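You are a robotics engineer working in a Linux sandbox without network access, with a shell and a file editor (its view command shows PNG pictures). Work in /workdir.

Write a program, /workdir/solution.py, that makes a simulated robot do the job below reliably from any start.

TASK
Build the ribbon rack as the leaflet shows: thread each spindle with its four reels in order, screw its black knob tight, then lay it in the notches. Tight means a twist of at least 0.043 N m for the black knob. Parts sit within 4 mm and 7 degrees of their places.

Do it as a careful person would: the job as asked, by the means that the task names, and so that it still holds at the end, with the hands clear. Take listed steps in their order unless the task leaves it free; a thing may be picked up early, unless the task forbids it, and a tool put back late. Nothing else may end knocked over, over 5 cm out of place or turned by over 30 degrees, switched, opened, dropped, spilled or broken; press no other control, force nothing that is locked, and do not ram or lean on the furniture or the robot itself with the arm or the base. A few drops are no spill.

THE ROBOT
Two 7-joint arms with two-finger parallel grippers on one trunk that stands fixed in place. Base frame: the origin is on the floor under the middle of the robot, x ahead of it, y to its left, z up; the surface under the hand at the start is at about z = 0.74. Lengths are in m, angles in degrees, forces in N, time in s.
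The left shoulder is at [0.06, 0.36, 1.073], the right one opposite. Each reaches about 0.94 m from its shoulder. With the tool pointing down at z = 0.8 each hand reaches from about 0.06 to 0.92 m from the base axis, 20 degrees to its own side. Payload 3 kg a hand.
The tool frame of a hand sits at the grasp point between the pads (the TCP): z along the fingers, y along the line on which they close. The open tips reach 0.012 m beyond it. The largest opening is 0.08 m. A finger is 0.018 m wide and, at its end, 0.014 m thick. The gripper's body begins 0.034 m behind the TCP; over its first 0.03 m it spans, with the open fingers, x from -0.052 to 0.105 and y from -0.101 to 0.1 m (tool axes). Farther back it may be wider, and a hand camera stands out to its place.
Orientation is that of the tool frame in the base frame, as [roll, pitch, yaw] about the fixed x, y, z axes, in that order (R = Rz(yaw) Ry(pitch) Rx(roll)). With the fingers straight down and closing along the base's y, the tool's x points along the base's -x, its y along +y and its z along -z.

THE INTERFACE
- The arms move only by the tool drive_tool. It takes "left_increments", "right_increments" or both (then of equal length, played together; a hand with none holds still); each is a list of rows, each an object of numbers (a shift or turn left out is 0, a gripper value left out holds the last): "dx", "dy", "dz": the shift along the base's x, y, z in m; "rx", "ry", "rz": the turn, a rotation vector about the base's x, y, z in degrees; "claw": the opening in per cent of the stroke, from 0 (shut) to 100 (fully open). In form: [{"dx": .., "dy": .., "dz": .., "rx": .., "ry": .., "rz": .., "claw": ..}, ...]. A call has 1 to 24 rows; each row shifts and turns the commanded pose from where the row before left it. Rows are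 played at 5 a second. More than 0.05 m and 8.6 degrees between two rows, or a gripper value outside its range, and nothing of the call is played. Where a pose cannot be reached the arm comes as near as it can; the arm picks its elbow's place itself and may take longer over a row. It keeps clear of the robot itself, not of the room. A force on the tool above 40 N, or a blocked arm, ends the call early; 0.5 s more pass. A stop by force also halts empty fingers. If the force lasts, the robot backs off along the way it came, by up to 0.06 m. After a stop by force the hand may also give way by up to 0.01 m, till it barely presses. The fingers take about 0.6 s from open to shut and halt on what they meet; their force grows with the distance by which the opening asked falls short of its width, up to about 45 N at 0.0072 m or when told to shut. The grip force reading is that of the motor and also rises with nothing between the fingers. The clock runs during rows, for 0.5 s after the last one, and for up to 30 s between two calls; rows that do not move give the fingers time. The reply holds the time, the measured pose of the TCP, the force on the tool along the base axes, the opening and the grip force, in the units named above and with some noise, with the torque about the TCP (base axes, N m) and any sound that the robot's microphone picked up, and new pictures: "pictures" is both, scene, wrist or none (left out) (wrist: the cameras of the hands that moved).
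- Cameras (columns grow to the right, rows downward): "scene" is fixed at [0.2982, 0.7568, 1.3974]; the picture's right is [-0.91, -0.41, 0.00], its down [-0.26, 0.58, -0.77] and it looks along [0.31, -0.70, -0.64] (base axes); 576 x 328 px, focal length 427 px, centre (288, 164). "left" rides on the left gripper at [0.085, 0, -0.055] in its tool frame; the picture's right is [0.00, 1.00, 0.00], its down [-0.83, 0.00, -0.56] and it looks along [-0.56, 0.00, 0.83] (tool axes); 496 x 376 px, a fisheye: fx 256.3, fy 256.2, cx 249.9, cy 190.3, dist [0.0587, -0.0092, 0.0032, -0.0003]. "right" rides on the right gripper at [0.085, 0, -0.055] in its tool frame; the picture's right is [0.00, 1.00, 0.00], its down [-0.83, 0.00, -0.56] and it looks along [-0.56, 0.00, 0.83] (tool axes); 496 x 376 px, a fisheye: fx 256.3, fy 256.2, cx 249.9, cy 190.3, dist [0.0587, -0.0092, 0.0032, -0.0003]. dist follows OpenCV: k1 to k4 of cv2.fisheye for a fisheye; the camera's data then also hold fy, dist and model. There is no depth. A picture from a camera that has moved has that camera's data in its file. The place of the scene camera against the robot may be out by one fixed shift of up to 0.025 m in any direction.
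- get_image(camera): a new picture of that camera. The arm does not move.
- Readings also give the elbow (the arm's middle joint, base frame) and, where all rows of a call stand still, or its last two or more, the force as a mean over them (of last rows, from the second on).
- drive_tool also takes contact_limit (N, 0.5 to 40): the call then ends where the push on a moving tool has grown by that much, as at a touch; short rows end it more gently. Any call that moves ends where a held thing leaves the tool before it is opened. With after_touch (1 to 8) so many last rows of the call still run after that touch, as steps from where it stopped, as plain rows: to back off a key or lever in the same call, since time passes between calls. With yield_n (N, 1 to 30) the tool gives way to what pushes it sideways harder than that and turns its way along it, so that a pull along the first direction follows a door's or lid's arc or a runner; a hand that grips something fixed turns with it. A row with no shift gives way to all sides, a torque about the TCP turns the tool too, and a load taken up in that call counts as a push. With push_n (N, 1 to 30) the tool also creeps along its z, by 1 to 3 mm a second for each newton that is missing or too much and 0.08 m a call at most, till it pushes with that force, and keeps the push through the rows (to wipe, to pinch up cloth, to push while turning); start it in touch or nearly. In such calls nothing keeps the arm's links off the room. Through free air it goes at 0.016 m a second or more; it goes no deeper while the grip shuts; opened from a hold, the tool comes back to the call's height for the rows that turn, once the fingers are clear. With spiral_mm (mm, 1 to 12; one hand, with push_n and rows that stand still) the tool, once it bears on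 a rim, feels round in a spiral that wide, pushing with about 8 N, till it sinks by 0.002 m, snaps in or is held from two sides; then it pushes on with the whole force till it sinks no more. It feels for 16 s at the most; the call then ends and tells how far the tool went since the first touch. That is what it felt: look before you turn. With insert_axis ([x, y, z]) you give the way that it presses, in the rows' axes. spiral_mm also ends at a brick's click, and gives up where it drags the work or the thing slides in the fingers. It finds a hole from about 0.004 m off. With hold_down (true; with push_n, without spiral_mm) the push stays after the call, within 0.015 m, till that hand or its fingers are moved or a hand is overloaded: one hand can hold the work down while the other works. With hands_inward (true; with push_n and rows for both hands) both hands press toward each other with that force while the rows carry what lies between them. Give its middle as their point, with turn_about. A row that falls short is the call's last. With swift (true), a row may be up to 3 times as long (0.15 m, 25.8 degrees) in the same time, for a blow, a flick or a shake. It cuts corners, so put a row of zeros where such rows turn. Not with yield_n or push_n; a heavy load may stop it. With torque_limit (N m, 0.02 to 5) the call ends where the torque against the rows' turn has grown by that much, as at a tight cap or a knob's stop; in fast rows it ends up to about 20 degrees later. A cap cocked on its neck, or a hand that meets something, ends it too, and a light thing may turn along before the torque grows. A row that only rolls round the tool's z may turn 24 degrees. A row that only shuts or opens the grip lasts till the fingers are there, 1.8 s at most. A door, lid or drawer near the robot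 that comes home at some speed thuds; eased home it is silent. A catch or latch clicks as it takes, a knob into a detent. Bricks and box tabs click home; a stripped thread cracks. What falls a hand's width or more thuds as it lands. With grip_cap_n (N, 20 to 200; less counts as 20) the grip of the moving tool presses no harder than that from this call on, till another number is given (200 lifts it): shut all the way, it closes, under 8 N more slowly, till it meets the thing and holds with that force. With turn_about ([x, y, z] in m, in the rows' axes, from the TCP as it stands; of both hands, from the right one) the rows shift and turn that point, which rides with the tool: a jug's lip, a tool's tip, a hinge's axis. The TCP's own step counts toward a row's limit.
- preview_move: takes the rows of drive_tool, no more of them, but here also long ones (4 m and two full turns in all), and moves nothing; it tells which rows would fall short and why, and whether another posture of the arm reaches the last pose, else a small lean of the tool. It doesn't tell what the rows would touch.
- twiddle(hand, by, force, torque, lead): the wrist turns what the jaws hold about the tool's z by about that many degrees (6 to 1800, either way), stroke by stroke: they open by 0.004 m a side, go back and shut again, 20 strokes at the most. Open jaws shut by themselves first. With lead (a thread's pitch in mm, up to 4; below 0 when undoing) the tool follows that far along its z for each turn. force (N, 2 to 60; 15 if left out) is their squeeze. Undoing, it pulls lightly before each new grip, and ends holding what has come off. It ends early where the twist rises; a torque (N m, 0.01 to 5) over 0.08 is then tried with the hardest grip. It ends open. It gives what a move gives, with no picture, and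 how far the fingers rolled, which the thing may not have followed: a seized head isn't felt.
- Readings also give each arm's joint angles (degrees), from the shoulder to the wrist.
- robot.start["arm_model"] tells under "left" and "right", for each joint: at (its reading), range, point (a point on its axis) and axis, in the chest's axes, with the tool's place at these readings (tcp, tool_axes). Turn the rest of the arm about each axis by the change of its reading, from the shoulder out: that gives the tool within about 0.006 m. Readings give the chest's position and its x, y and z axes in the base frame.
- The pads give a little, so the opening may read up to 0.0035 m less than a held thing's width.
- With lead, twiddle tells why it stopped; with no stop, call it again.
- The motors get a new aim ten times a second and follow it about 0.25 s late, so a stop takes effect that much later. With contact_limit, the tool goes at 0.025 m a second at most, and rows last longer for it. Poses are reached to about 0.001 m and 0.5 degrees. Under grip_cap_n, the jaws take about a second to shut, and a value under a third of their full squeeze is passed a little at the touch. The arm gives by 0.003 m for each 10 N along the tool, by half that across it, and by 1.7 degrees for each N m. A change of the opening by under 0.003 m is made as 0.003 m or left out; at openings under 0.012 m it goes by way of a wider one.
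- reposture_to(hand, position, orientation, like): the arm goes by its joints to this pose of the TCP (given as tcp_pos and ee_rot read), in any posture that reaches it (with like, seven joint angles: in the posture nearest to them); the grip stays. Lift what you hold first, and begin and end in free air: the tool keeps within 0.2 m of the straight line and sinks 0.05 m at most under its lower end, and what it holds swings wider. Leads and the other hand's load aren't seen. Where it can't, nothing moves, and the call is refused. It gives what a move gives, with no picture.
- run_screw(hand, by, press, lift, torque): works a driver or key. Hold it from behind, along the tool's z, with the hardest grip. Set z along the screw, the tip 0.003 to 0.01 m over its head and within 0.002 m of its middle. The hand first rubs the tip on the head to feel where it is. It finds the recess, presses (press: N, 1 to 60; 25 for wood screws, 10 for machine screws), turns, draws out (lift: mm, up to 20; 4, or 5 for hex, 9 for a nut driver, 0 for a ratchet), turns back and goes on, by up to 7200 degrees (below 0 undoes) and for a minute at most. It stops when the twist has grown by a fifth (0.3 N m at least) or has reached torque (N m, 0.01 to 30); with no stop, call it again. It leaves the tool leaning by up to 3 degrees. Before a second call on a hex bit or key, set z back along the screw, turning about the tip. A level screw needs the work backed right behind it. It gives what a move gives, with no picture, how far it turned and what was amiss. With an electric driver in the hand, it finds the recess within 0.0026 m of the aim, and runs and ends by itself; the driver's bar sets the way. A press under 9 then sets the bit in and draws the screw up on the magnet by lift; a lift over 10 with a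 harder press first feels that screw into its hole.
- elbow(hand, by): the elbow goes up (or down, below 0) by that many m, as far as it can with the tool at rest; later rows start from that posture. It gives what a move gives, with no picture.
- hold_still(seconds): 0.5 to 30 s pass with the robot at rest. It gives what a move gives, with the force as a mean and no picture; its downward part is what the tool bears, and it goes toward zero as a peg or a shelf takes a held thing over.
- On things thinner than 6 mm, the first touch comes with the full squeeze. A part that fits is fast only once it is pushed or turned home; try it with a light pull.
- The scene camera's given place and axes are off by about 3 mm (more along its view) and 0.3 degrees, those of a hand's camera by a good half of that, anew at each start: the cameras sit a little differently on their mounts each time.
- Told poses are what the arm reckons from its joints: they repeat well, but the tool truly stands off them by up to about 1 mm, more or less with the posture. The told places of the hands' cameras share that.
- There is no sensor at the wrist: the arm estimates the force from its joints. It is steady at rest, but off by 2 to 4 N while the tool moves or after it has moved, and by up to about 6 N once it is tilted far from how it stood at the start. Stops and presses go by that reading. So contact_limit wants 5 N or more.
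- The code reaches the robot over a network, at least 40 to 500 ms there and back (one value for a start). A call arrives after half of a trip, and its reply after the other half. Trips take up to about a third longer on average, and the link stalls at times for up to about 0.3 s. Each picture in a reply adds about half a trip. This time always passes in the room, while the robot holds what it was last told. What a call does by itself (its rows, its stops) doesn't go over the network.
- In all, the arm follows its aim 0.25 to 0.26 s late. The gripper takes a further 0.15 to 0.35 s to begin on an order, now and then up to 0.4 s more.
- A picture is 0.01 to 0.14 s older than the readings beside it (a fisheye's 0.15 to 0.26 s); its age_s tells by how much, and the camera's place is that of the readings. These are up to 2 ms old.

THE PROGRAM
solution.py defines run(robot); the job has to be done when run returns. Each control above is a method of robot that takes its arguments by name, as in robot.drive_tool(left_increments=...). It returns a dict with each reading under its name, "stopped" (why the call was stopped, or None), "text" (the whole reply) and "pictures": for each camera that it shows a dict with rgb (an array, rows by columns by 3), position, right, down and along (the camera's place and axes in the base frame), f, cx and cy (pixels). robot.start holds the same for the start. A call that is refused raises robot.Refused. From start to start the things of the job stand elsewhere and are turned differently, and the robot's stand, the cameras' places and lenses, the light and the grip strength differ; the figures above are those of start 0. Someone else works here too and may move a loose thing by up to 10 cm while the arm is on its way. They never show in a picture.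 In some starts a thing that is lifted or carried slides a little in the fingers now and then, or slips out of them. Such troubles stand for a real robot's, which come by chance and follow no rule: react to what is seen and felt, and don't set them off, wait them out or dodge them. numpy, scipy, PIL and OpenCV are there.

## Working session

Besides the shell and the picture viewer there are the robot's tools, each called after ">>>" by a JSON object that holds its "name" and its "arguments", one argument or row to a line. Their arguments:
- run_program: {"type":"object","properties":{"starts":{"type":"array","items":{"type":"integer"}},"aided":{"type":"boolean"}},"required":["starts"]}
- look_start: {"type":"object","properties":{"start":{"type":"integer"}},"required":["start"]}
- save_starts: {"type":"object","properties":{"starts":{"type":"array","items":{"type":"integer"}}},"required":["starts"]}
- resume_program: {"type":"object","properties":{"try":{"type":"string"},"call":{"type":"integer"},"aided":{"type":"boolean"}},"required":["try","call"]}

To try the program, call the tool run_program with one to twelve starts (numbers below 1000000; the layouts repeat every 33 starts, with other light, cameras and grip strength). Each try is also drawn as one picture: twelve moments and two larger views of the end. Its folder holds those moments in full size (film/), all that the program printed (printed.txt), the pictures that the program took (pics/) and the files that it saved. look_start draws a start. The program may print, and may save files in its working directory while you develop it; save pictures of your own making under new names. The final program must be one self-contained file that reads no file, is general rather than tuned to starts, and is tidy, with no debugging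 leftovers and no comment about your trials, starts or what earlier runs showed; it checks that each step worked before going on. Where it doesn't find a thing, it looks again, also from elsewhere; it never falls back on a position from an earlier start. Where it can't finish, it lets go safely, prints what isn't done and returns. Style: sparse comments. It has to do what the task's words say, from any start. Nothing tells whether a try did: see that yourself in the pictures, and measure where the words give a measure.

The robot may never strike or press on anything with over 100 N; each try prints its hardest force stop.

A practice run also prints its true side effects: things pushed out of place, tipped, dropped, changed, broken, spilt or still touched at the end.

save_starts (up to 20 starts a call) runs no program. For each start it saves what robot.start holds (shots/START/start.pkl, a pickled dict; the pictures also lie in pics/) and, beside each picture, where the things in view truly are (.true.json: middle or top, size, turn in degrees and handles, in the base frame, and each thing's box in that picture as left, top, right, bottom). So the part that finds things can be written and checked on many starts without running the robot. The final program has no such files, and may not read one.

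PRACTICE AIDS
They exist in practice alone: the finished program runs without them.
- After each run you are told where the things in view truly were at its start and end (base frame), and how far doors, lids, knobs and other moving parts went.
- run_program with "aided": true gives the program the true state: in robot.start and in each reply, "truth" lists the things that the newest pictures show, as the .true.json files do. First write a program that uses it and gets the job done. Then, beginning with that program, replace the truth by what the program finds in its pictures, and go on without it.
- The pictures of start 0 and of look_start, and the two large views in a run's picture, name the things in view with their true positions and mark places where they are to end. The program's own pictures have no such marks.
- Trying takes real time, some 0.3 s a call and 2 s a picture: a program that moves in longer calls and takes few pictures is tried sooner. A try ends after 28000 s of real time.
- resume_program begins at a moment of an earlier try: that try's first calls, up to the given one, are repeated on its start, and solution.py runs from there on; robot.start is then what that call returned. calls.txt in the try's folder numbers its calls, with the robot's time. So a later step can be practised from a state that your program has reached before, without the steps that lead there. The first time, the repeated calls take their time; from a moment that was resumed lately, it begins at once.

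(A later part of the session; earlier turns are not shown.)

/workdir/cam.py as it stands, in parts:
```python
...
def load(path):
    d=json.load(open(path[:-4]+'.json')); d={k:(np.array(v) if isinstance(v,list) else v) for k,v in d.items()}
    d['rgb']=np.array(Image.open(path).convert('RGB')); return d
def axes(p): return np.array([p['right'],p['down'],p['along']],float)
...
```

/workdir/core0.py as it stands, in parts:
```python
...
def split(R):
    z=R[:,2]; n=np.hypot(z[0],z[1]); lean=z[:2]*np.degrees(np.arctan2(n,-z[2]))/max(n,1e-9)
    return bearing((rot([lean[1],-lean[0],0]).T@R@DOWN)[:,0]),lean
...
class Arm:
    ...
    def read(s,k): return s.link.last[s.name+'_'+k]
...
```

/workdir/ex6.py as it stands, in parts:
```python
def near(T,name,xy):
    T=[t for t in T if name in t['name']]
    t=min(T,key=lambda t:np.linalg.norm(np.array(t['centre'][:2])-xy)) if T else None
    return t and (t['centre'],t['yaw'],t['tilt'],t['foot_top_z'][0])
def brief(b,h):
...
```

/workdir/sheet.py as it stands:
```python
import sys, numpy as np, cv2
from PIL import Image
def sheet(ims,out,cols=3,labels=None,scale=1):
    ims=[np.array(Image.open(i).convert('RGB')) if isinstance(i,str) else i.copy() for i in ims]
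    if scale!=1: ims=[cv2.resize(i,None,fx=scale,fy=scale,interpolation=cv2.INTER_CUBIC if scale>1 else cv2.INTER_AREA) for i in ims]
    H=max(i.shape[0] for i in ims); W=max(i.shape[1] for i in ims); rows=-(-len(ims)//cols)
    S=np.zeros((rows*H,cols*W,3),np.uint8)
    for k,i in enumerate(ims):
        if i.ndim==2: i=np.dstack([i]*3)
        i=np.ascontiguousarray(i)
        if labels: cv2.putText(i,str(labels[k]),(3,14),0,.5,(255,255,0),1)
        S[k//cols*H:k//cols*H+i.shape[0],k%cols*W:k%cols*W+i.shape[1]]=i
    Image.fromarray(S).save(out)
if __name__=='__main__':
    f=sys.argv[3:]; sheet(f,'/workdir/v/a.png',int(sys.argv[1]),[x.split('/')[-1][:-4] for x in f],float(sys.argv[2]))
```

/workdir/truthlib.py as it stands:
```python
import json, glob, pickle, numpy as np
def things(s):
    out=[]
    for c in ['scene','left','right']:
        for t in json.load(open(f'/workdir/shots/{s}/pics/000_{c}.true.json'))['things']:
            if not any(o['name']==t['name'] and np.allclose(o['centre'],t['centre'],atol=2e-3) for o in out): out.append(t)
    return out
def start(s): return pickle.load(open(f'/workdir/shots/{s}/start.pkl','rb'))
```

```bash
cd /workdir
cat > src/a_geometry.py <<'E'
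"""Builds the ribbon rack: two cheeks in the base, two threaded spindles in the notches."""
import itertools

import cv2
import numpy as np
from scipy.optimize import least_squares
from scipy.spatial import ConvexHull
from scipy.spatial.transform import Rotation

TABLE = 0.74
X, Y, UP = np.eye(3)
FLAT = np.array([1., 1., 0.])
norm = np.linalg.norm


# ---------------------------------------------------------------- geometry

def rot(vector):
    return Rotation.from_rotvec(vector, degrees=True).as_matrix()


def rotvec(R):
    return Rotation.from_matrix(R).as_rotvec(degrees=True)


def unit(v):
    return v / np.maximum(norm(v, axis=-1, keepdims=True), 1e-12)


def heading(angle):
    a = np.radians(angle)
    return np.stack([np.cos(a), np.sin(a), 0 * a], -1)


def bearing(v):
    return np.degrees(np.arctan2(v[..., 1], v[..., 0]))


def wrap(angle):
    return (angle + 180) % 360 - 180


def pose(p=(0, 0, 0), R=np.eye(3)):
    T = np.eye(4)
    T[:3, :3], T[:3, 3] = R, p
    return T


def inv(T):
    return pose(-T[:3, 3] @ T[:3, :3], T[:3, :3].T)


def apply(T, points):
    return points @ T[:3, :3].T + T[:3, 3]


def nudge(change):
    return pose(change[:3], rot(change[3:6]))


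class Piece:
    """A convex solid of one tint; parts are lists of pieces."""

    def __init__(self, tint, points):
        hull = ConvexHull(points)
        self.tint = tint
        self.points = hull.points[hull.vertices]
        self.planes = np.unique(hull.equations.round(7), axis=0)
        self.centre = self.points.mean(0)
        self.radius = norm(self.points - self.centre, axis=1).max()

    def gap(self, points):
        return (points @ self.planes[:, :3].T + self.planes[:, 3]).max(-1)

    def entry(self, origin, rays):
        """How far each ray runs before it enters the piece."""
        depth = np.full(len(rays), np.inf)
        to = self.centre - origin
        close = to @ to - np.maximum(rays @ to, 0) ** 2 < self.radius ** 2
        if close.any():
            slope = rays[close] @ self.planes[:, :3].T + 1e-12
            t = -(self.planes[:, :3] @ origin + self.planes[:, 3]) / slope
            near, far = np.where(slope < 0, t, -np.inf).max(1), np.where(slope > 0, t, np.inf).min(1)
            depth[close] = np.where((near < far) & (near > 0), near, np.inf)
        return depth


def turned(tint, *profile):
    """A round piece from (radius, height) pairs in mm."""
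    ring = heading(np.arange(0, 360, 12)) * 1.0036
    return Piece(tint, np.vstack([ring * r + UP * z for r, z in profile]) / 1000)


def box(tint, xs, ys, zs):
    return Piece(tint, np.array(list(itertools.product(xs, ys, zs))) / 1000)


def plate(tint, xs, *corners):
    """A flat piece from (y, z) corners in mm."""
    return Piece(tint, np.array([(x, y, z) for x in xs for y, z in corners]) / 1000)


def slab(tint, half_x, half_y, corner, zs):
    arc = heading(np.arange(0, 91, 30))[:, :2] * corner + [half_x - corner, half_y - corner]
    return Piece(tint, np.array([(i * x, j * y, z) for x, y in arc for i in (1, -1) for j in (1, -1) for z in zs]) / 1000)


def moved(pieces, T):
    return [Piece(p.tint, apply(T, p.points)) for p in pieces]
E
cat > src/b_parts.py <<'E'


# ---------------------------------------------------------------- the parts

# log colour against the table top: (brightness, red - green, green - blue) and the spread of each
TINTS = {
    'table': ((-.05, 0, 0), (.3, .055, .06)),
    'white': ((.2, 0, 0), (.3, .07, .07)),
    'black': ((-1.15, .01, -.06), (.3, .09, .1)),
    'wood': ((-.25, .17, .24), (.4, .07, .09)),
    'brown': ((-1.15, .31, .25), (.4, .08, .1)),
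    'red': ((-.85, 1.05, -.08), (.5, .22, .14)),
    'orange': ((-.55, .62, .7), (.5, .13, .17)),
    'yellow': ((-.35, .16, 1.05), (.5, .11, .25)),
    'green': ((-.75, -.56, .62), (.5, .16, .17)),
    'teal': ((-.65, -.95, -.03), (.5, .25, .13)),
    'blue': ((-.65, -.4, -.65), (.5, .15, .17)),
    'purple': ((-.55, .36, -.68), (.5, .12, .15)),
    'pink': ((-.15, .54, -.29), (.45, .13, .11)),
}
TINT_INDEX = {name: i for i, name in enumerate(TINTS)}
TINT_MEAN, TINT_SPREAD = np.array(list(TINTS.values()), np.float32).transpose(1, 0, 2)

# from the leaflet, head to knob: the front spindle (ruler side), then the back one
ORDER = (('red', 'orange', 'yellow', 'green'), ('teal', 'blue', 'purple', 'pink'))

SLOT, NOTCH = .0595, .034


def cheek_shape():
    pieces = [plate('brown', (-4.5, 4.5), (-60, 10), (60, 10), (60, 44), (-60, 44)),
              plate('brown', (-4.5, 4.5), (-34, 0), (34, 0), (35, 10), (-35, 10)),
              plate('brown', (-4.5, 4.5), (-27.3, 44), (27.3, 44), (27.3, 63), (23, 70), (-23, 70), (-27.3, 63))]
    for s in (1, -1):
        pieces.append(plate('brown', (-4.5, 4.5), (40.7 * s, 44), (60 * s, 44), (60 * s, 59), (52 * s, 70), (45 * s, 70), (40.7 * s, 63)))
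    return pieces


def reel_shape(tint):
    return [turned(tint, (24.7, 0), (24.7, 24)), turned('white', (12.25, -.05), (12.25, 24.05))]


SHAPES = {
    'base': [slab('wood', 85, 82, 6, (13.9, 14)), slab('brown', 85, 82, 6, (0, 13.9)),
             box('brown', (54.25, 64.75), (-36, 36), (13.9, 14.05)), box('brown', (-54.25, -64.75), (-36, 36), (13.9, 14.05)),
             box('yellow', (-79, 79), (-80, -69), (13.9, 14.05))],
    'block': [slab('wood', 50, 55, 5, (0, 16))],
    'cheek': cheek_shape(),
    'spindle': [turned('wood', (18, 0), (18, 13)), turned('wood', (11, 26), (11, 29)), turned('wood', (5, 13), (5, 129)),
                turned('yellow', (2.5, 129), (2.5, 134))],
    'knob': [turned('black', (15, 17), (15, 31)), turned('black', (5.5, 3), (5.5, 17)), turned('black', (11, 0), (11, 3))],
    **{tint: reel_shape(tint) for tint in ORDER[0] + ORDER[1]},
}

# the gripper in its tool frame; the finger is the one on +y, shut
PALM = [box('table', (-24, 24), (-101, 101), (-34, -110)), box('table', (-53, -30), (-20, 20), (-42, -85))]
FINGER = [box('black', (-9.5, 9.5), (0, 14), (-9, 12)), plate('table', (-10, 10), (0, -8), (14, -4), (27, -22), (27, -34), (8, -34))]
CAMERA = pose((.085, 0, -.055), np.array([[0, -.8266, -.5628], [1, 0, 0], [0, -.5628, .8266]]))
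E
cat > src/c_vision.py <<'E'


# ---------------------------------------------------------------- vision

def log_colour(rgb):
    r, g, b = np.moveaxis(np.log(rgb + 4), -1, 0)
    return np.stack([(r + g + b) / 3, r - g, g - b], -1)


def cast(origin, rays, scene):
    """Depth and tint of the first hit of each ray in a list of (pieces, pose); the tint is -1 for none."""
    depth, tint = np.full(len(rays), np.inf), np.full(len(rays), -1)
    for pieces, T in scene:
        o, d = apply(inv(T), origin), rays @ T[:3, :3]
        for piece in pieces:
            t = piece.entry(o, d)
            tint[t < depth] = TINT_INDEX[piece.tint]
            depth = np.minimum(depth, t)
    return depth, tint


class Camera:
    """A hand's fisheye with its mount and white balance."""

    def __init__(self):
        self.mount = CAMERA.copy()
        self.table = None


class View:
    def __init__(self, camera, picture, tool, width):
        self.camera, self.tool = camera, tool
        self.rgb = np.float32(picture['rgb'])
        self.size = np.array(self.rgb.shape[1::-1])
        self.focal, self.centre = np.array([picture['f'], picture['fy']]), np.array([picture['cx'], picture['cy']])
        self.lens = np.r_[np.array(picture['dist'])[::-1], 1]
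        self.hand = [(PALM, tool)] + [(FINGER, tool @ pose(Y * s * width / 2, np.diag([s, s, 1]))) for s in (1, -1)]
        grid = np.stack(np.meshgrid(*(np.arange(2, n, 4) for n in self.size)), -1)
        rays = self.rays(grid.reshape(-1, 2))
        hidden = np.isfinite(cast(self.origin, rays, self.hand)[0]).reshape(grid.shape[:2])
        self.free = cv2.dilate(np.uint8(hidden), np.ones((3, 3))) == 0
        self.table = self.table_colour(rays[self.free.ravel()], self.rgb[2::4, 2::4][self.free])

    def table_colour(self, rays, rgb):
        spot = self.origin + rays * ((self.origin[2] - TABLE) / np.maximum(-rays[:, 2], 1e-3))[:, None]
        colour = log_colour(rgb[(abs(spot[:, 0] - .69) < .19) & (abs(spot[:, 1]) < .6)])
        if self.camera.table is None:
            self.camera.table = np.median(colour, 0)
        grey = colour[norm(colour[:, 1:] - self.camera.table[1:], axis=1) < .1]
        if len(grey) > 200:
            self.camera.table = np.r_[np.percentile(grey[:, 0], 60), self.camera.table[1:]]
        return np.float32(self.camera.table)

    @property
    def place(self):
        return self.tool @ self.camera.mount

    @property
    def origin(self):
        return self.place[:3, 3]

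    def project(self, points):
        q = apply(inv(self.place), points)
        r = np.hypot(q[..., 0], q[..., 1]) + 1e-12
        t = np.minimum(np.arctan2(r, q[..., 2]), 1.6)
        return self.centre + self.focal * q[..., :2] * (t * np.polyval(self.lens, t * t) / r)[..., None]

    def rays(self, pixels):
        q = (pixels - self.centre) / self.focal
        t = r = norm(q, axis=-1, keepdims=True) + 1e-12
        for _ in range(5):
            t = r / np.polyval(self.lens, t * t)
        return np.concatenate([q * np.sin(t) / r, np.cos(t)], -1) @ self.place[:3, :3].T

    def shows(self, pixels):
        return (abs(pixels - self.size / 2) < self.size / 2 - 4).all(-1) & (norm(pixels - self.centre, axis=-1) < 285)

    def likeness(self, rgb):
        """The share of each tint in each colour."""
        colour = log_colour(rgb) - self.table
        miss = sum(((colour[..., i, None] - TINT_MEAN[:, i]) / TINT_SPREAD[:, i]) ** 2 for i in range(3))
        weight = (1 + miss / 6) ** -4.5
        return weight / weight.sum(-1, keepdims=True)

    def outline(self, pieces, T, others):
        """Points on the visible outline of a part, their normals in the picture and the tints inside and outside."""
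        eye = apply(inv(T), self.origin)
        found = []
        for piece in pieces:
            along = unit(piece.centre - eye)
            right = unit(np.cross(along, [.3, .5, .81]))
            d = piece.points - eye
            flat = d @ np.array([right, np.cross(along, right)]).T / np.maximum(d @ along, 1e-4)[:, None]
            loop = piece.points[cv2.convexHull(np.float32(flat), returnPoints=False)[:, 0]]
            edges = np.roll(loop, -1, 0) - loop
            pixels = self.project(apply(T, loop))
            ends = np.cumsum(np.r_[0, norm(np.roll(pixels, -1, 0) - pixels, axis=1) + 1e-9])
            at = np.interp(np.arange(1, ends[-1], max(2.5, ends[-1] / 120)), ends, np.arange(len(ends)))
            i = np.minimum(at.astype(int), len(loop) - 1)
            found.append(np.c_[loop[i] + edges[i] * (at - i)[:, None], unit(edges[i]), np.full(len(i), TINT_INDEX[piece.tint])])
        found = np.vstack(found)
        points, inner = found[:, :3], found[:, 6].astype(int)
        pixels = self.project(apply(T, points))
        normals = unit(self.project(apply(T, points + 1e-4 * found[:, 3:6])) - pixels)[:, ::-1] * [1, -1]
        probes = pixels + normals * np.array([-.8, .8, 2.5])[:, None, None]
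        rays = self.rays(probes.reshape(-1, 2))
        depth, tint = (a.reshape(3, -1) for a in cast(self.origin, rays, [(pieces, T)] + others))
        hand = cast(self.origin, rays, self.hand)[0].reshape(3, -1)
        own = norm(points - eye, axis=1)
        keep = (tint[0] == inner) & (tint[1] != inner) & (tint[2] != inner) & self.shows(pixels)
        keep &= (depth[1:].min(0) > own * .96) & (hand.min(0) > own + .025) & (depth[0] > own * .88)
        return points[keep], normals[keep], inner[keep], tint[1, keep]

    def edges(self, pixels, normals, inner, reach):
        """Where along each normal the inner tint ends, in pixels, and how plainly."""
        steps = np.arange(-reach - 3, reach + 4)
        path = np.float32(pixels[:, None] + normals[:, None] * steps[:, None])
        across = np.float32(normals[:, None, ::-1] * [1, -1])
        rgb = sum(cv2.remap(self.rgb, path + k * across, None, cv2.INTER_LINEAR, borderMode=cv2.BORDER_REPLICATE) for k in (-1, 0, 1)) / 3
        n = np.arange(len(pixels))
        like = self.likeness(rgb)
        like[..., 1] += like[..., 0]
        like = like[n, :, inner]
        colour = log_colour(rgb) * [.6, 1, 1]
        plain = np.maximum(like[:, :-6] + like[:, 1:-5] - like[:, 5:-1] - like[:, 6:], 0) / 2
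        slope = norm(colour[:, 4:-2] - colour[:, 2:-4], axis=-1)
        best = np.argmax((plain + .02) * slope / (1 + (steps[3:-3] / (reach + 1)) ** 2), 1)
        window = rgb[n[:, None], best[:, None] + np.arange(7)]
        middle = window.mean(1, keepdims=True) + 4
        linear = (window / middle) @ np.array([[.2, 1, 0], [.2, -1, 1], [.2, 0, -1]])
        drops = -np.diff(linear, axis=1)
        drops = np.maximum((drops * drops[:, 1:5].sum(1, keepdims=True)).sum(-1), 0)
        drops = np.maximum(drops - .3 * drops.max(1, keepdims=True), 1e-12)
        return best - reach + drops @ np.arange(-2.5, 3) / drops.sum(1), plain[n, best]


def fit(pieces, T, views, slack, frame=None, others=(), reaches=(9, 5, 3, 3)):
    """Lays a part's outline on the pictures. slack: how far it may shift (m) and turn (degrees) in the frame's axes.
    Gives the pose and the share of the outline that was found."""
    frame = pose(T[:3, 3]) if frame is None else frame
    slack, local = np.array(slack, float), inv(frame) @ T
    free = np.flatnonzero(slack)
    state, quality = np.zeros(6), 0.

    def placed(s):
        return frame @ nudge(s * slack) @ local

    for reach in reaches:
        marks = []
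        for view in views:
            points, normals, inner, _ = view.outline(pieces, placed(state), list(others))
            if len(points):
                pixels = view.project(apply(placed(state), points))
                shift, plain = view.edges(pixels, normals, inner, reach)
                marks.append((view, points, normals, (pixels * normals).sum(1) + shift, plain))
        if not marks:
            return T, 0.

        def misses(s):
            moved_to = placed(s)
            return np.concatenate([(v.project(apply(moved_to, p)) * n).sum(1) - at for v, p, n, at, _ in marks])

        trust = np.minimum(np.concatenate([m[4] for m in marks]) / .4, 1)
        miss = misses(state)
        J = np.array([(misses(state + np.eye(6)[i] * .01) - miss) / .01 for i in free]).T.reshape(len(miss), -1)
        step = np.zeros(len(free))
        for scale in np.geomspace(reach, reach / 5, 6):
            w = trust / (1 + ((miss + J @ step) / scale) ** 2) ** 2
            step = -np.linalg.solve(J.T * w @ J + np.eye(len(free)) * 3, J.T @ (w * miss) + state[free] * 3)
        state[free] += step
        quality = (trust / (1 + ((miss + J @ step) / 1.3) ** 4)).sum() / (len(miss) + 5)
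    return placed(state), quality
E
cat > dev.py <<'E'
import glob, pickle, sys, time
exec(''.join(open(f).read() for f in sorted(glob.glob('/workdir/src/[a-z]_*.py'))))
from sheet import sheet
np.set_printoptions(precision=4,suppress=True,linewidth=160)
def kind(t):
    w=t['name'].split()
    return w[0] if w[-1]=='reel' else w[-1]
def tpose(t): return pose([*t['centre'][:2],t['foot_top_z'][0]],rot([0,0,t['yaw']]))
def load13(s):
    L=[l for l in pickle.load(open(f'/workdir/runs/013_start{s}/log.pkl','rb')) if 'pic' in l]
    cams={'left':Camera(),'right':Camera()}
    for l in L: l['view']=View(cams[l['hand']],l['pic'],pose(l['p'],l['R']),l['width'])
    return L,cams
def draw(view,bodies,scale=2,crop=None,reach=3,others=()):
    im=cv2.resize(np.uint8(view.rgb),None,fx=scale,fy=scale,interpolation=cv2.INTER_CUBIC)
    allp=[]
    for k,(pieces,T) in enumerate(bodies):
        P,N,I,O=view.outline(pieces,T,[b for j,b in enumerate(bodies) if j!=k]+list(others))
        if not len(P): continue
        px=view.project(apply(T,P)); sh,pl=view.edges(px,N,I,reach); allp.append(px)
        for p,n,s,q in zip(px,N,sh,pl):
            a=((p+.5)*scale-.5); b=((p+n*s+.5)*scale-.5)
            cv2.circle(im,tuple(int(x*16) for x in a),12,(0,255,0) if q>.2 else (255,0,255),-1,cv2.LINE_AA,4)
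            if q>.2: cv2.line(im,tuple(int(x*16) for x in a),tuple(int(x*16) for x in b),(255,0,0),1,cv2.LINE_AA,4)
    if crop and allp:
        c=np.vstack(allp); c=(c.min(0)+c.max(0))/2*scale
        im=cv2.getRectSubPix(im,(crop,crop),(float(round(c[0]))+.5*(1-crop%2),float(round(c[1]))+.5*(1-crop%2)))
    return im
E
cat > t1.py <<'E'
from dev import *
t=time.time(); L,cams=load13(1); print(time.time()-t,len(L))
ims=[]
for i in (2,13,22,23):
    l=L[i]; v=l['view']
    B=[(SHAPES[kind(t)],tpose(t)) for t in l['truth']]
    out=[]
    for k,((pc,T),t) in enumerate(zip(B,l['truth'])):
        t0=time.time()
        T2,q=fit(pc,T,[v],(.01,.01,0,0,0,5 if kind(t) in('base','block','cheek') else 0),others=B[:k]+B[k+1:])
        print(i,kind(t),(T2[:3,3]-T[:3,3])*1e3,round(q,2),round(time.time()-t0,2)); out.append((pc,T2))
    im=draw(v,out); im[~np.kron(v.free,np.ones((8,8),bool))[:im.shape[0],:im.shape[1]]]//=2; ims.append(im)
sheet(ims,'v/a.png',2)
E
python3 t1.py
```

```text
0.8403110504150391 66Traceback (most recent call last):
  File "/workdir/t1.py", line 6, in <module>
    B=[(SHAPES[kind(t)],tpose(t)) for t in l['truth']]
        ~~~~~~^^^^^^^^^
KeyError: 'leaflet'
```

View /workdir/v/a.png

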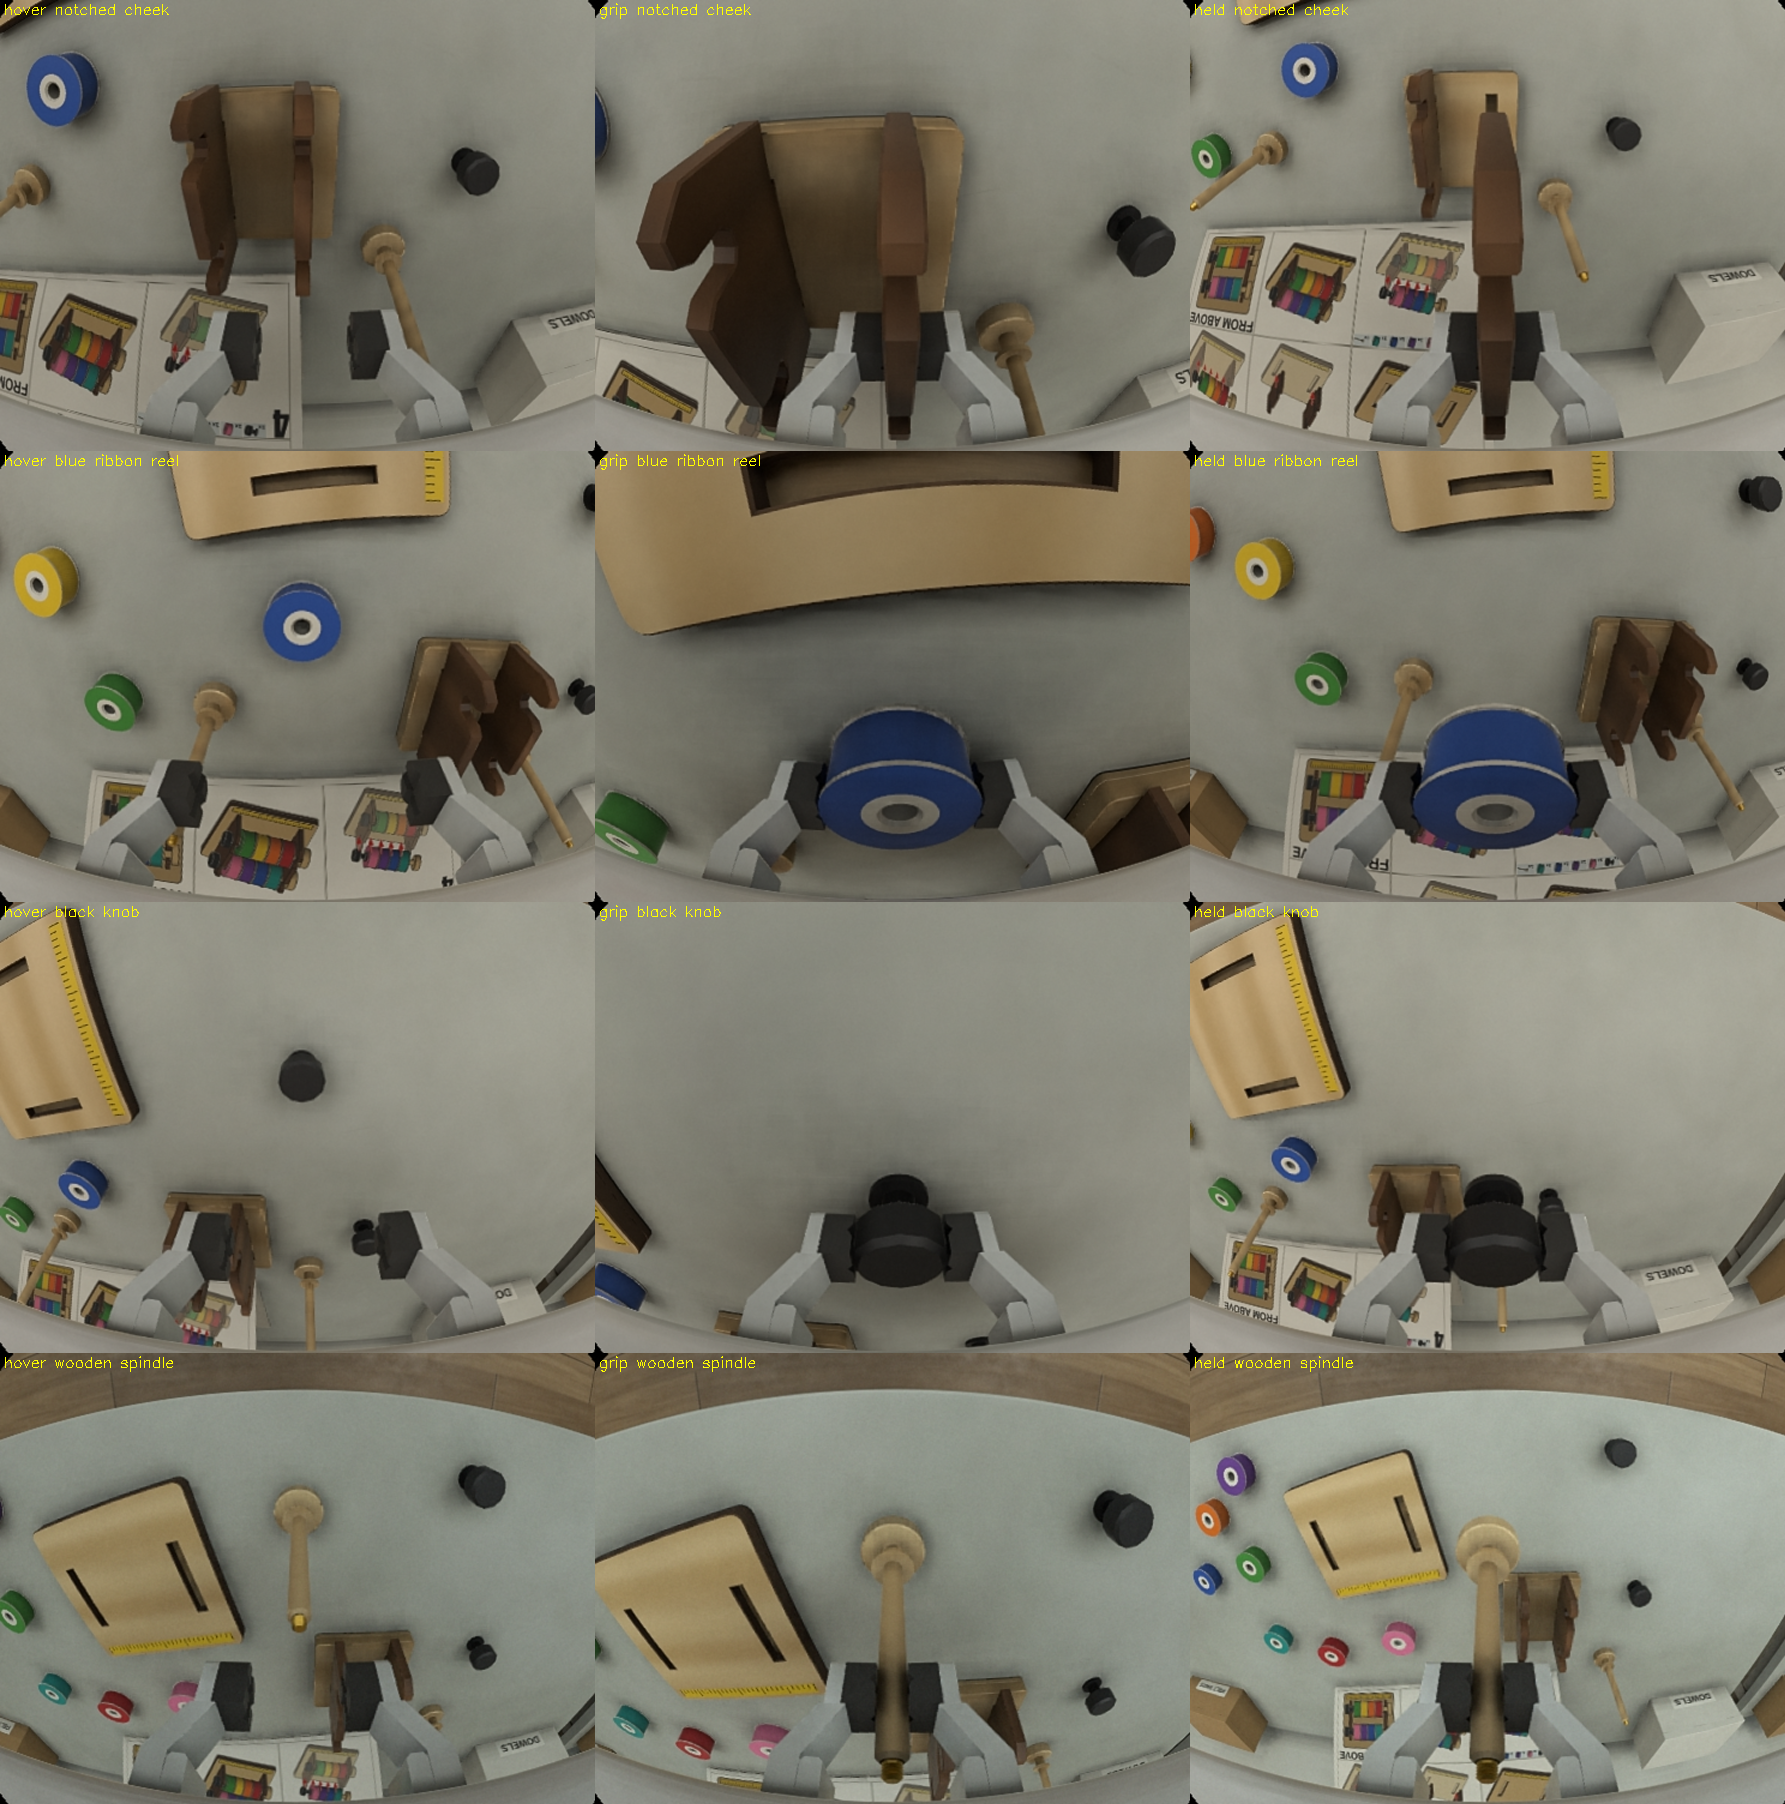

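```bash
cd /workdir; python3 - <<'E'
from dev import *
from truthlib import things
for s in range(33):
    for t in things(s):
        if kind(t) not in SHAPES: print(s,t)
for s in (1,2,4,5,6,7):
  for l in pickle.load(open(f'/workdir/runs/013_start{s}/log.pkl','rb'))[:22]:
    T=[t for t in l['truth'] if kind(t) not in SHAPES]
    if T: print(s,T); break
E
sed -i "s/    L=\[l for l in pickle.load(open(f'\/workdir\/runs\/013_start{s}\/log.pkl','rb')) if 'pic' in l\]/&\n    for l in L: l['truth']=[t for t in l['truth'] if kind(t) in SHAPES]/" dev.py; python3 t1.py
```

```text
1 [{'name': 'brown supply box', 'centre': [1.07, -0.48, 0.79], 'size': [0.2, 0.15, 0.1], 'yaw': -94.0, 'tilt': 0, 'foot_top_z': [0.74, 0.84]}]
2 [{'name': 'brown supply box', 'centre': [1.07, -0.48, 0.79], 'size': [0.2, 0.15, 0.1], 'yaw': -94.0, 'tilt': 0, 'foot_top_z': [0.74, 0.84]}]
4 [{'name': 'brown supply box', 'centre': [1.07, -0.43, 0.79], 'size': [0.2, 0.15, 0.1], 'yaw': -94.0, 'tilt': 0, 'foot_top_z': [0.74, 0.84]}]
5 [{'name': 'brown supply box', 'centre': [1.07, -0.58, 0.79], 'size': [0.2, 0.15, 0.1], 'yaw': -94.0, 'tilt': 0, 'foot_top_z': [0.74, 0.84]}]
6 [{'name': 'brown supply box', 'centre': [1.07, -0.58, 0.79], 'size': [0.2, 0.15, 0.1], 'yaw': -94.0, 'tilt': 0, 'foot_top_z': [0.74, 0.84]}]
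7 [{'name': 'brown supply box', 'centre': [1.07, -0.38, 0.79], 'size': [0.2, 0.15, 0.1], 'yaw': -94.0, 'tilt': 0, 'foot_top_z': [0.74, 0.84]}]
0.7208383083343506 66
2 base [-0.2979 -1.5294  0.    ] 0.63 0.03
2 cheek [-2.8509 -3.8181  0.    ] 0.7 0.02
2 cheek [2.775  6.1213 0.    ] 0.56 0.02
2 spindle [0. 0. 0.] 0.0 0.0
2 red [0. 0. 0.] 0.0 0.0
2 orange [2.1109 0.3416 0.    ] 0.89 0.01
2 yellow [ 0.3082 -0.4809  0.    ] 0.72 0.01
2 green [-0.6462 -0.5801  0.    ] 0.68 0.01
2 spindle [-0.4009 -0.9637  0.    ] 0.87 0.02
2 teal [1.8556 2.9737 0.    ] 0.64 0.02
2 blue [-0.8729 -3.0634  0.    ] 0.65 0.01
2 purple [2.131  0.0256 0.    ] 0.7 0.01
2 pink [0. 0. 0.] 0.0 0.0
2 knob [0. 0. 0.] 0.0 0.0
2 knob [0. 0. 0.] 0.0 0.0
13 base [-2.0762 -2.327   0.    ] 0.69 0.03
13 cheek [-1.9086  1.5077  0.    ] 0.85 0.02
13 cheek [-1.714   1.2829  0.    ] 0.86 0.02
13 spindle [-3.5951  1.0113  0.    ] 0.92 0.01
13 red [-1.3506 -2.1525  0.    ] 0.44 0.01
13 orange [ 0.4662 -2.3494  0.    ] 0.81 0.01
13 yellow [-0.504  -0.8941  0.    ] 0.76 0.01
13 green [ 0.5178 -0.1608  0.    ] 0.8 0.01
13 spindle [-0.4569  0.3679  0.    ] 0.9 0.02
13 teal [0. 0. 0.] 0.0 0.0
13 blue [-1.4512  0.0259  0.    ] 0.82 0.01
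13 purple [0. 0. 0.] 0.0 0.0
13 pink [0. 0. 0.] 0.0 0.0
13 knob [-2.9768 -0.6048  0.    ] 0.81 0.01
13 knob [-2.4768  0.4813  0.    ] 0.73 0.01
13 block [-2.4892  0.8636  0.    ] 0.9 0.01
22 base [0.2091 0.0218 0.    ] 0.37 0.02
22 cheek [-0.5794  1.5353  0.    ] 0.86 0.03
22 cheek [-0.98    1.4276  0.    ] 0.77 0.02
22 spindle [-1.9025  1.8468  0.    ] 0.91 0.02
22 red [0. 0. 0.] 0.0 0.0
22 orange [0. 0. 0.] 0.0 0.0
22 yellow [0. 0. 0.] 0.0 0.0
22 green [0. 0. 0.] 0.0 0.0
22 spindle [ 0.0139 -1.0559  0.    ] 0.88 0.02
22 teal [0. 0. 0.] 0.0 0.0
22 blue [-1.1154 -1.1022  0.    ] 0.71 0.01
22 purple [0. 0. 0.] 0.0 0.0
22 pink [0. 0. 0.] 0.0 0.0
22 knob [0. 0. 0.] 0.0 0.0
22 knob [-1.9263  0.5537  0.    ] 0.63 0.02
22 block [-1.865   1.2263  0.    ] 0.85 0.01
23 base [0. 0. 0.] 0.0 0.01
23 cheek [-1.0422  1.5121  0.    ] 0.72 0.03
23 cheek [1.596  0.0428 0.    ] 0.55 0.02
23 spindle [0.1323 2.7284 0.    ] 0.87 0.02
23 red [0. 0. 0.] 0.0 0.0
23 orange [0. 0. 0.] 0.0 0.0
23 yellow [0. 0. 0.] 0.0 0.0
23 green [0. 0. 0.] 0.0 0.0
23 spindle [0. 0. 0.] 0.0 0.0
23 teal [0. 0. 0.] 0.0 0.0
23 blue [-0.8075 -4.3891  0.    ] 0.78 0.01
23 purple [0. 0. 0.] 0.0 0.0
23 pink [0. 0. 0.] 0.0 0.0
23 knob [0. 0. 0.] 0.0 0.0
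23 knob [-0.8084  1.4923  0.    ] 0.6 0.02
23 block [-1.1942  1.7515  0.    ] 0.87 0.01
```

View /workdir/v/a.png

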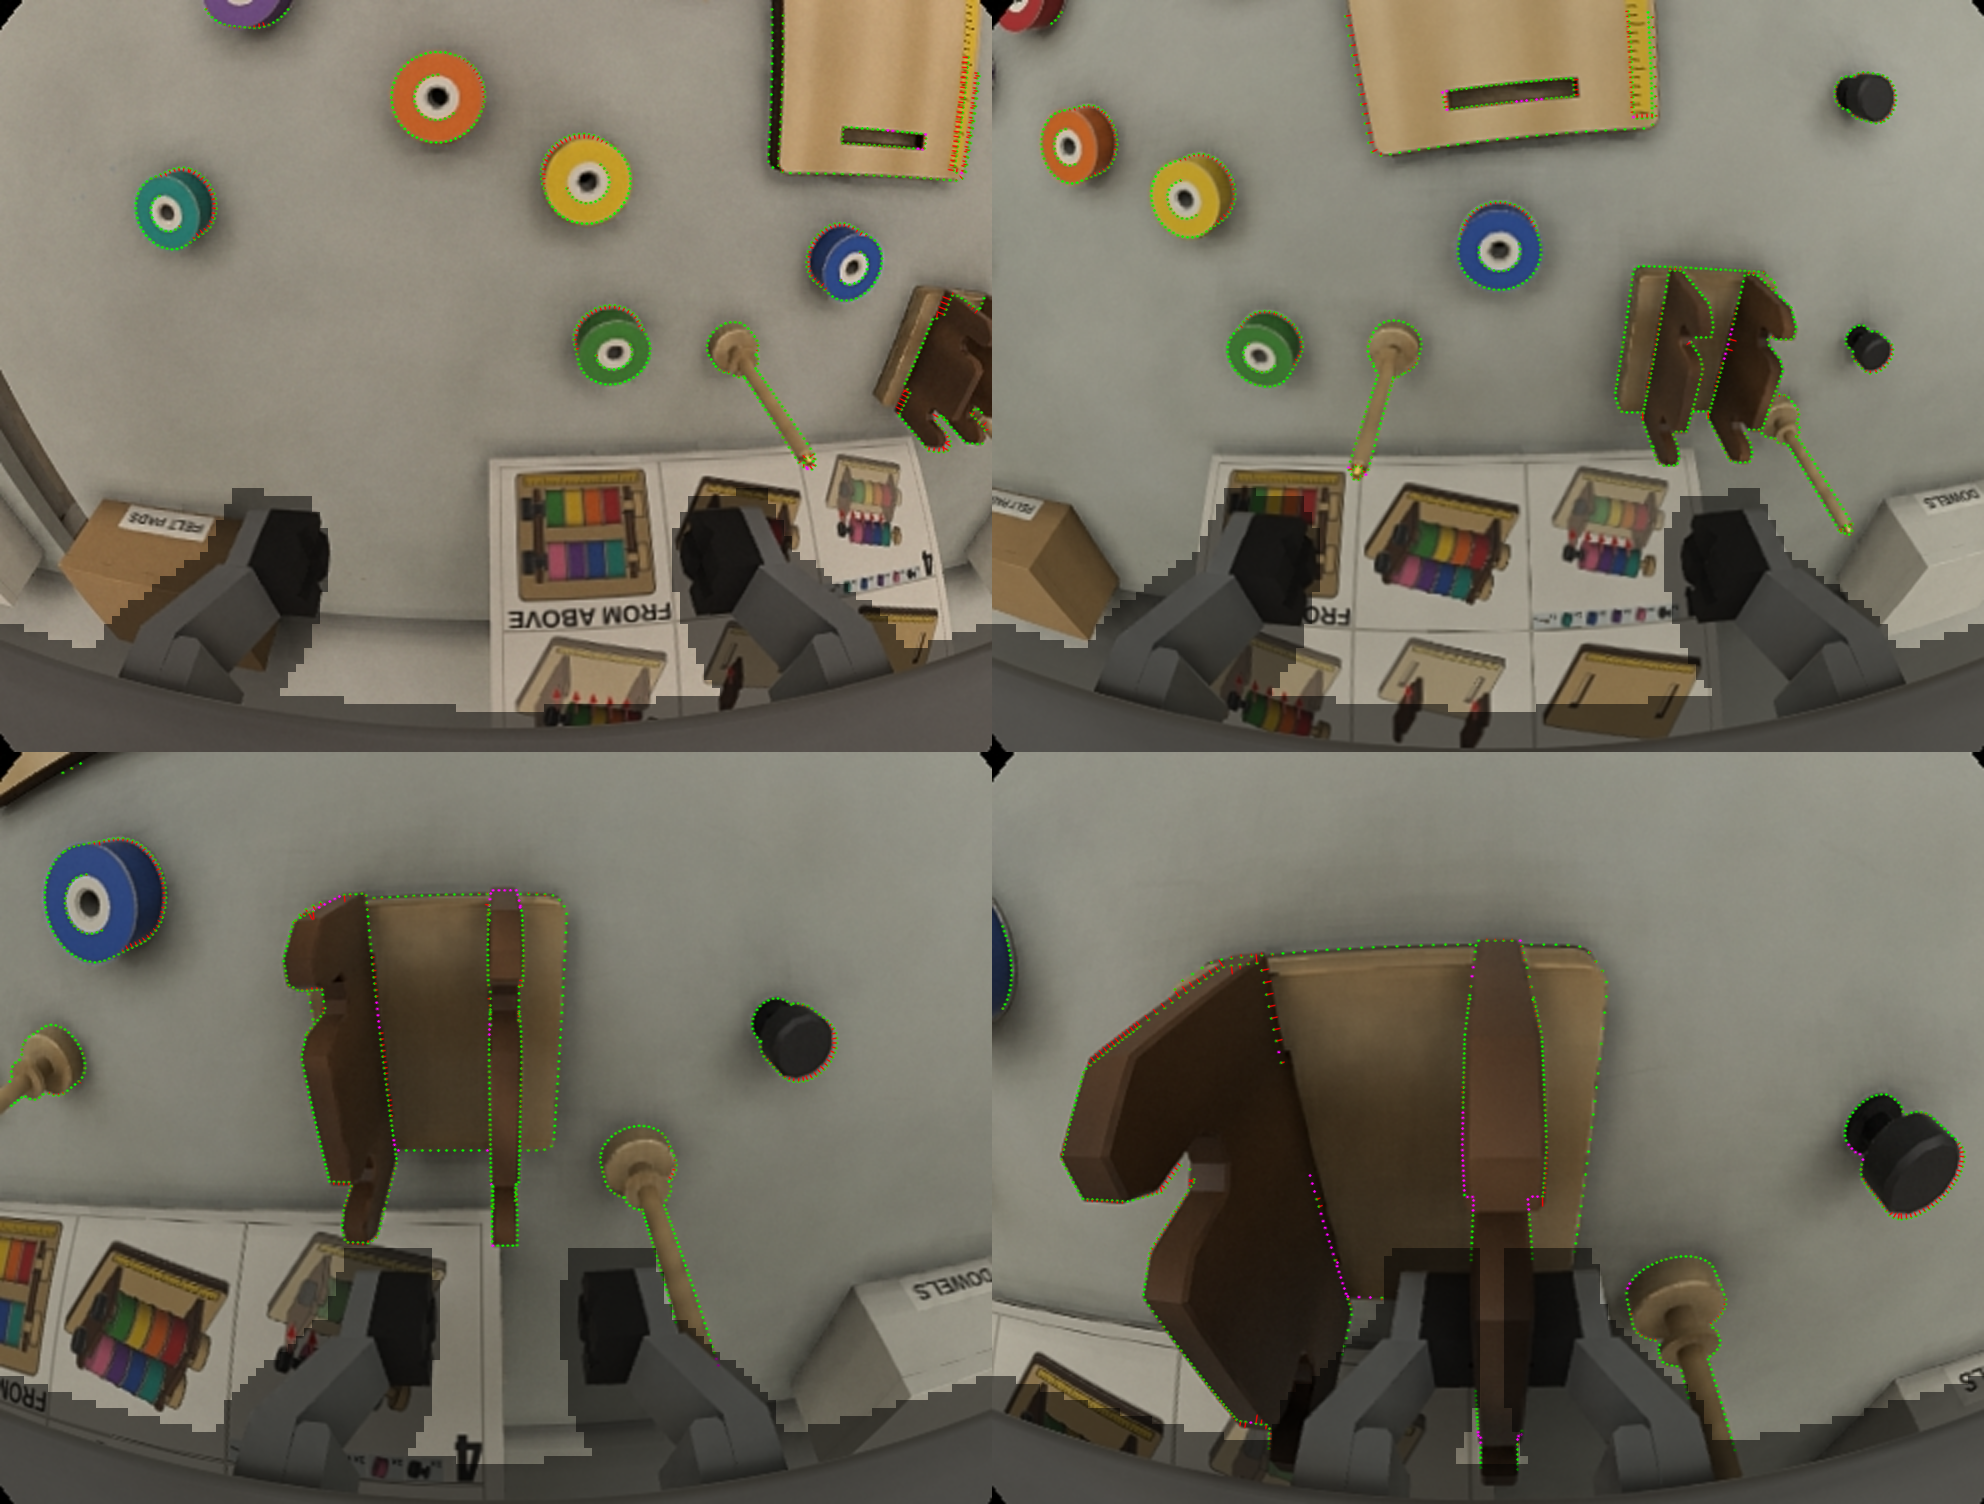

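```bash
cd /workdir; python3 - <<'E'
from dev import *
for s in (1,2,4,5,6,7):
  seen={}
  for l in pickle.load(open(f'/workdir/runs/013_start{s}/log.pkl','rb')):
    for t in l['truth']:
        if kind(t) not in SHAPES: seen[t['name']]=t
  print(s,[(n,t['centre'],t['size'],t['yaw']) for n,t in seen.items() if 'brown' not in n])
E
```

```text
1 [('leaflet', [0.997, 0.082, 0.873], [0.42, 0.193, 0.265], -89.0)]
2 [('leaflet', [0.998, 0.142, 0.873], [0.42, 0.193, 0.265], -81.0)]
4 [('leaflet', [1.003, 0.085, 0.873], [0.42, 0.193, 0.265], -81.0)]
5 [('leaflet', [1.011, 0.039, 0.873], [0.42, 0.193, 0.265], -99.0)]
6 [('leaflet', [0.99, -0.068, 0.873], [0.42, 0.193, 0.265], -88.0)]
7 [('leaflet', [1.016, 0.173, 0.873], [0.42, 0.193, 0.265], -77.0)]
```

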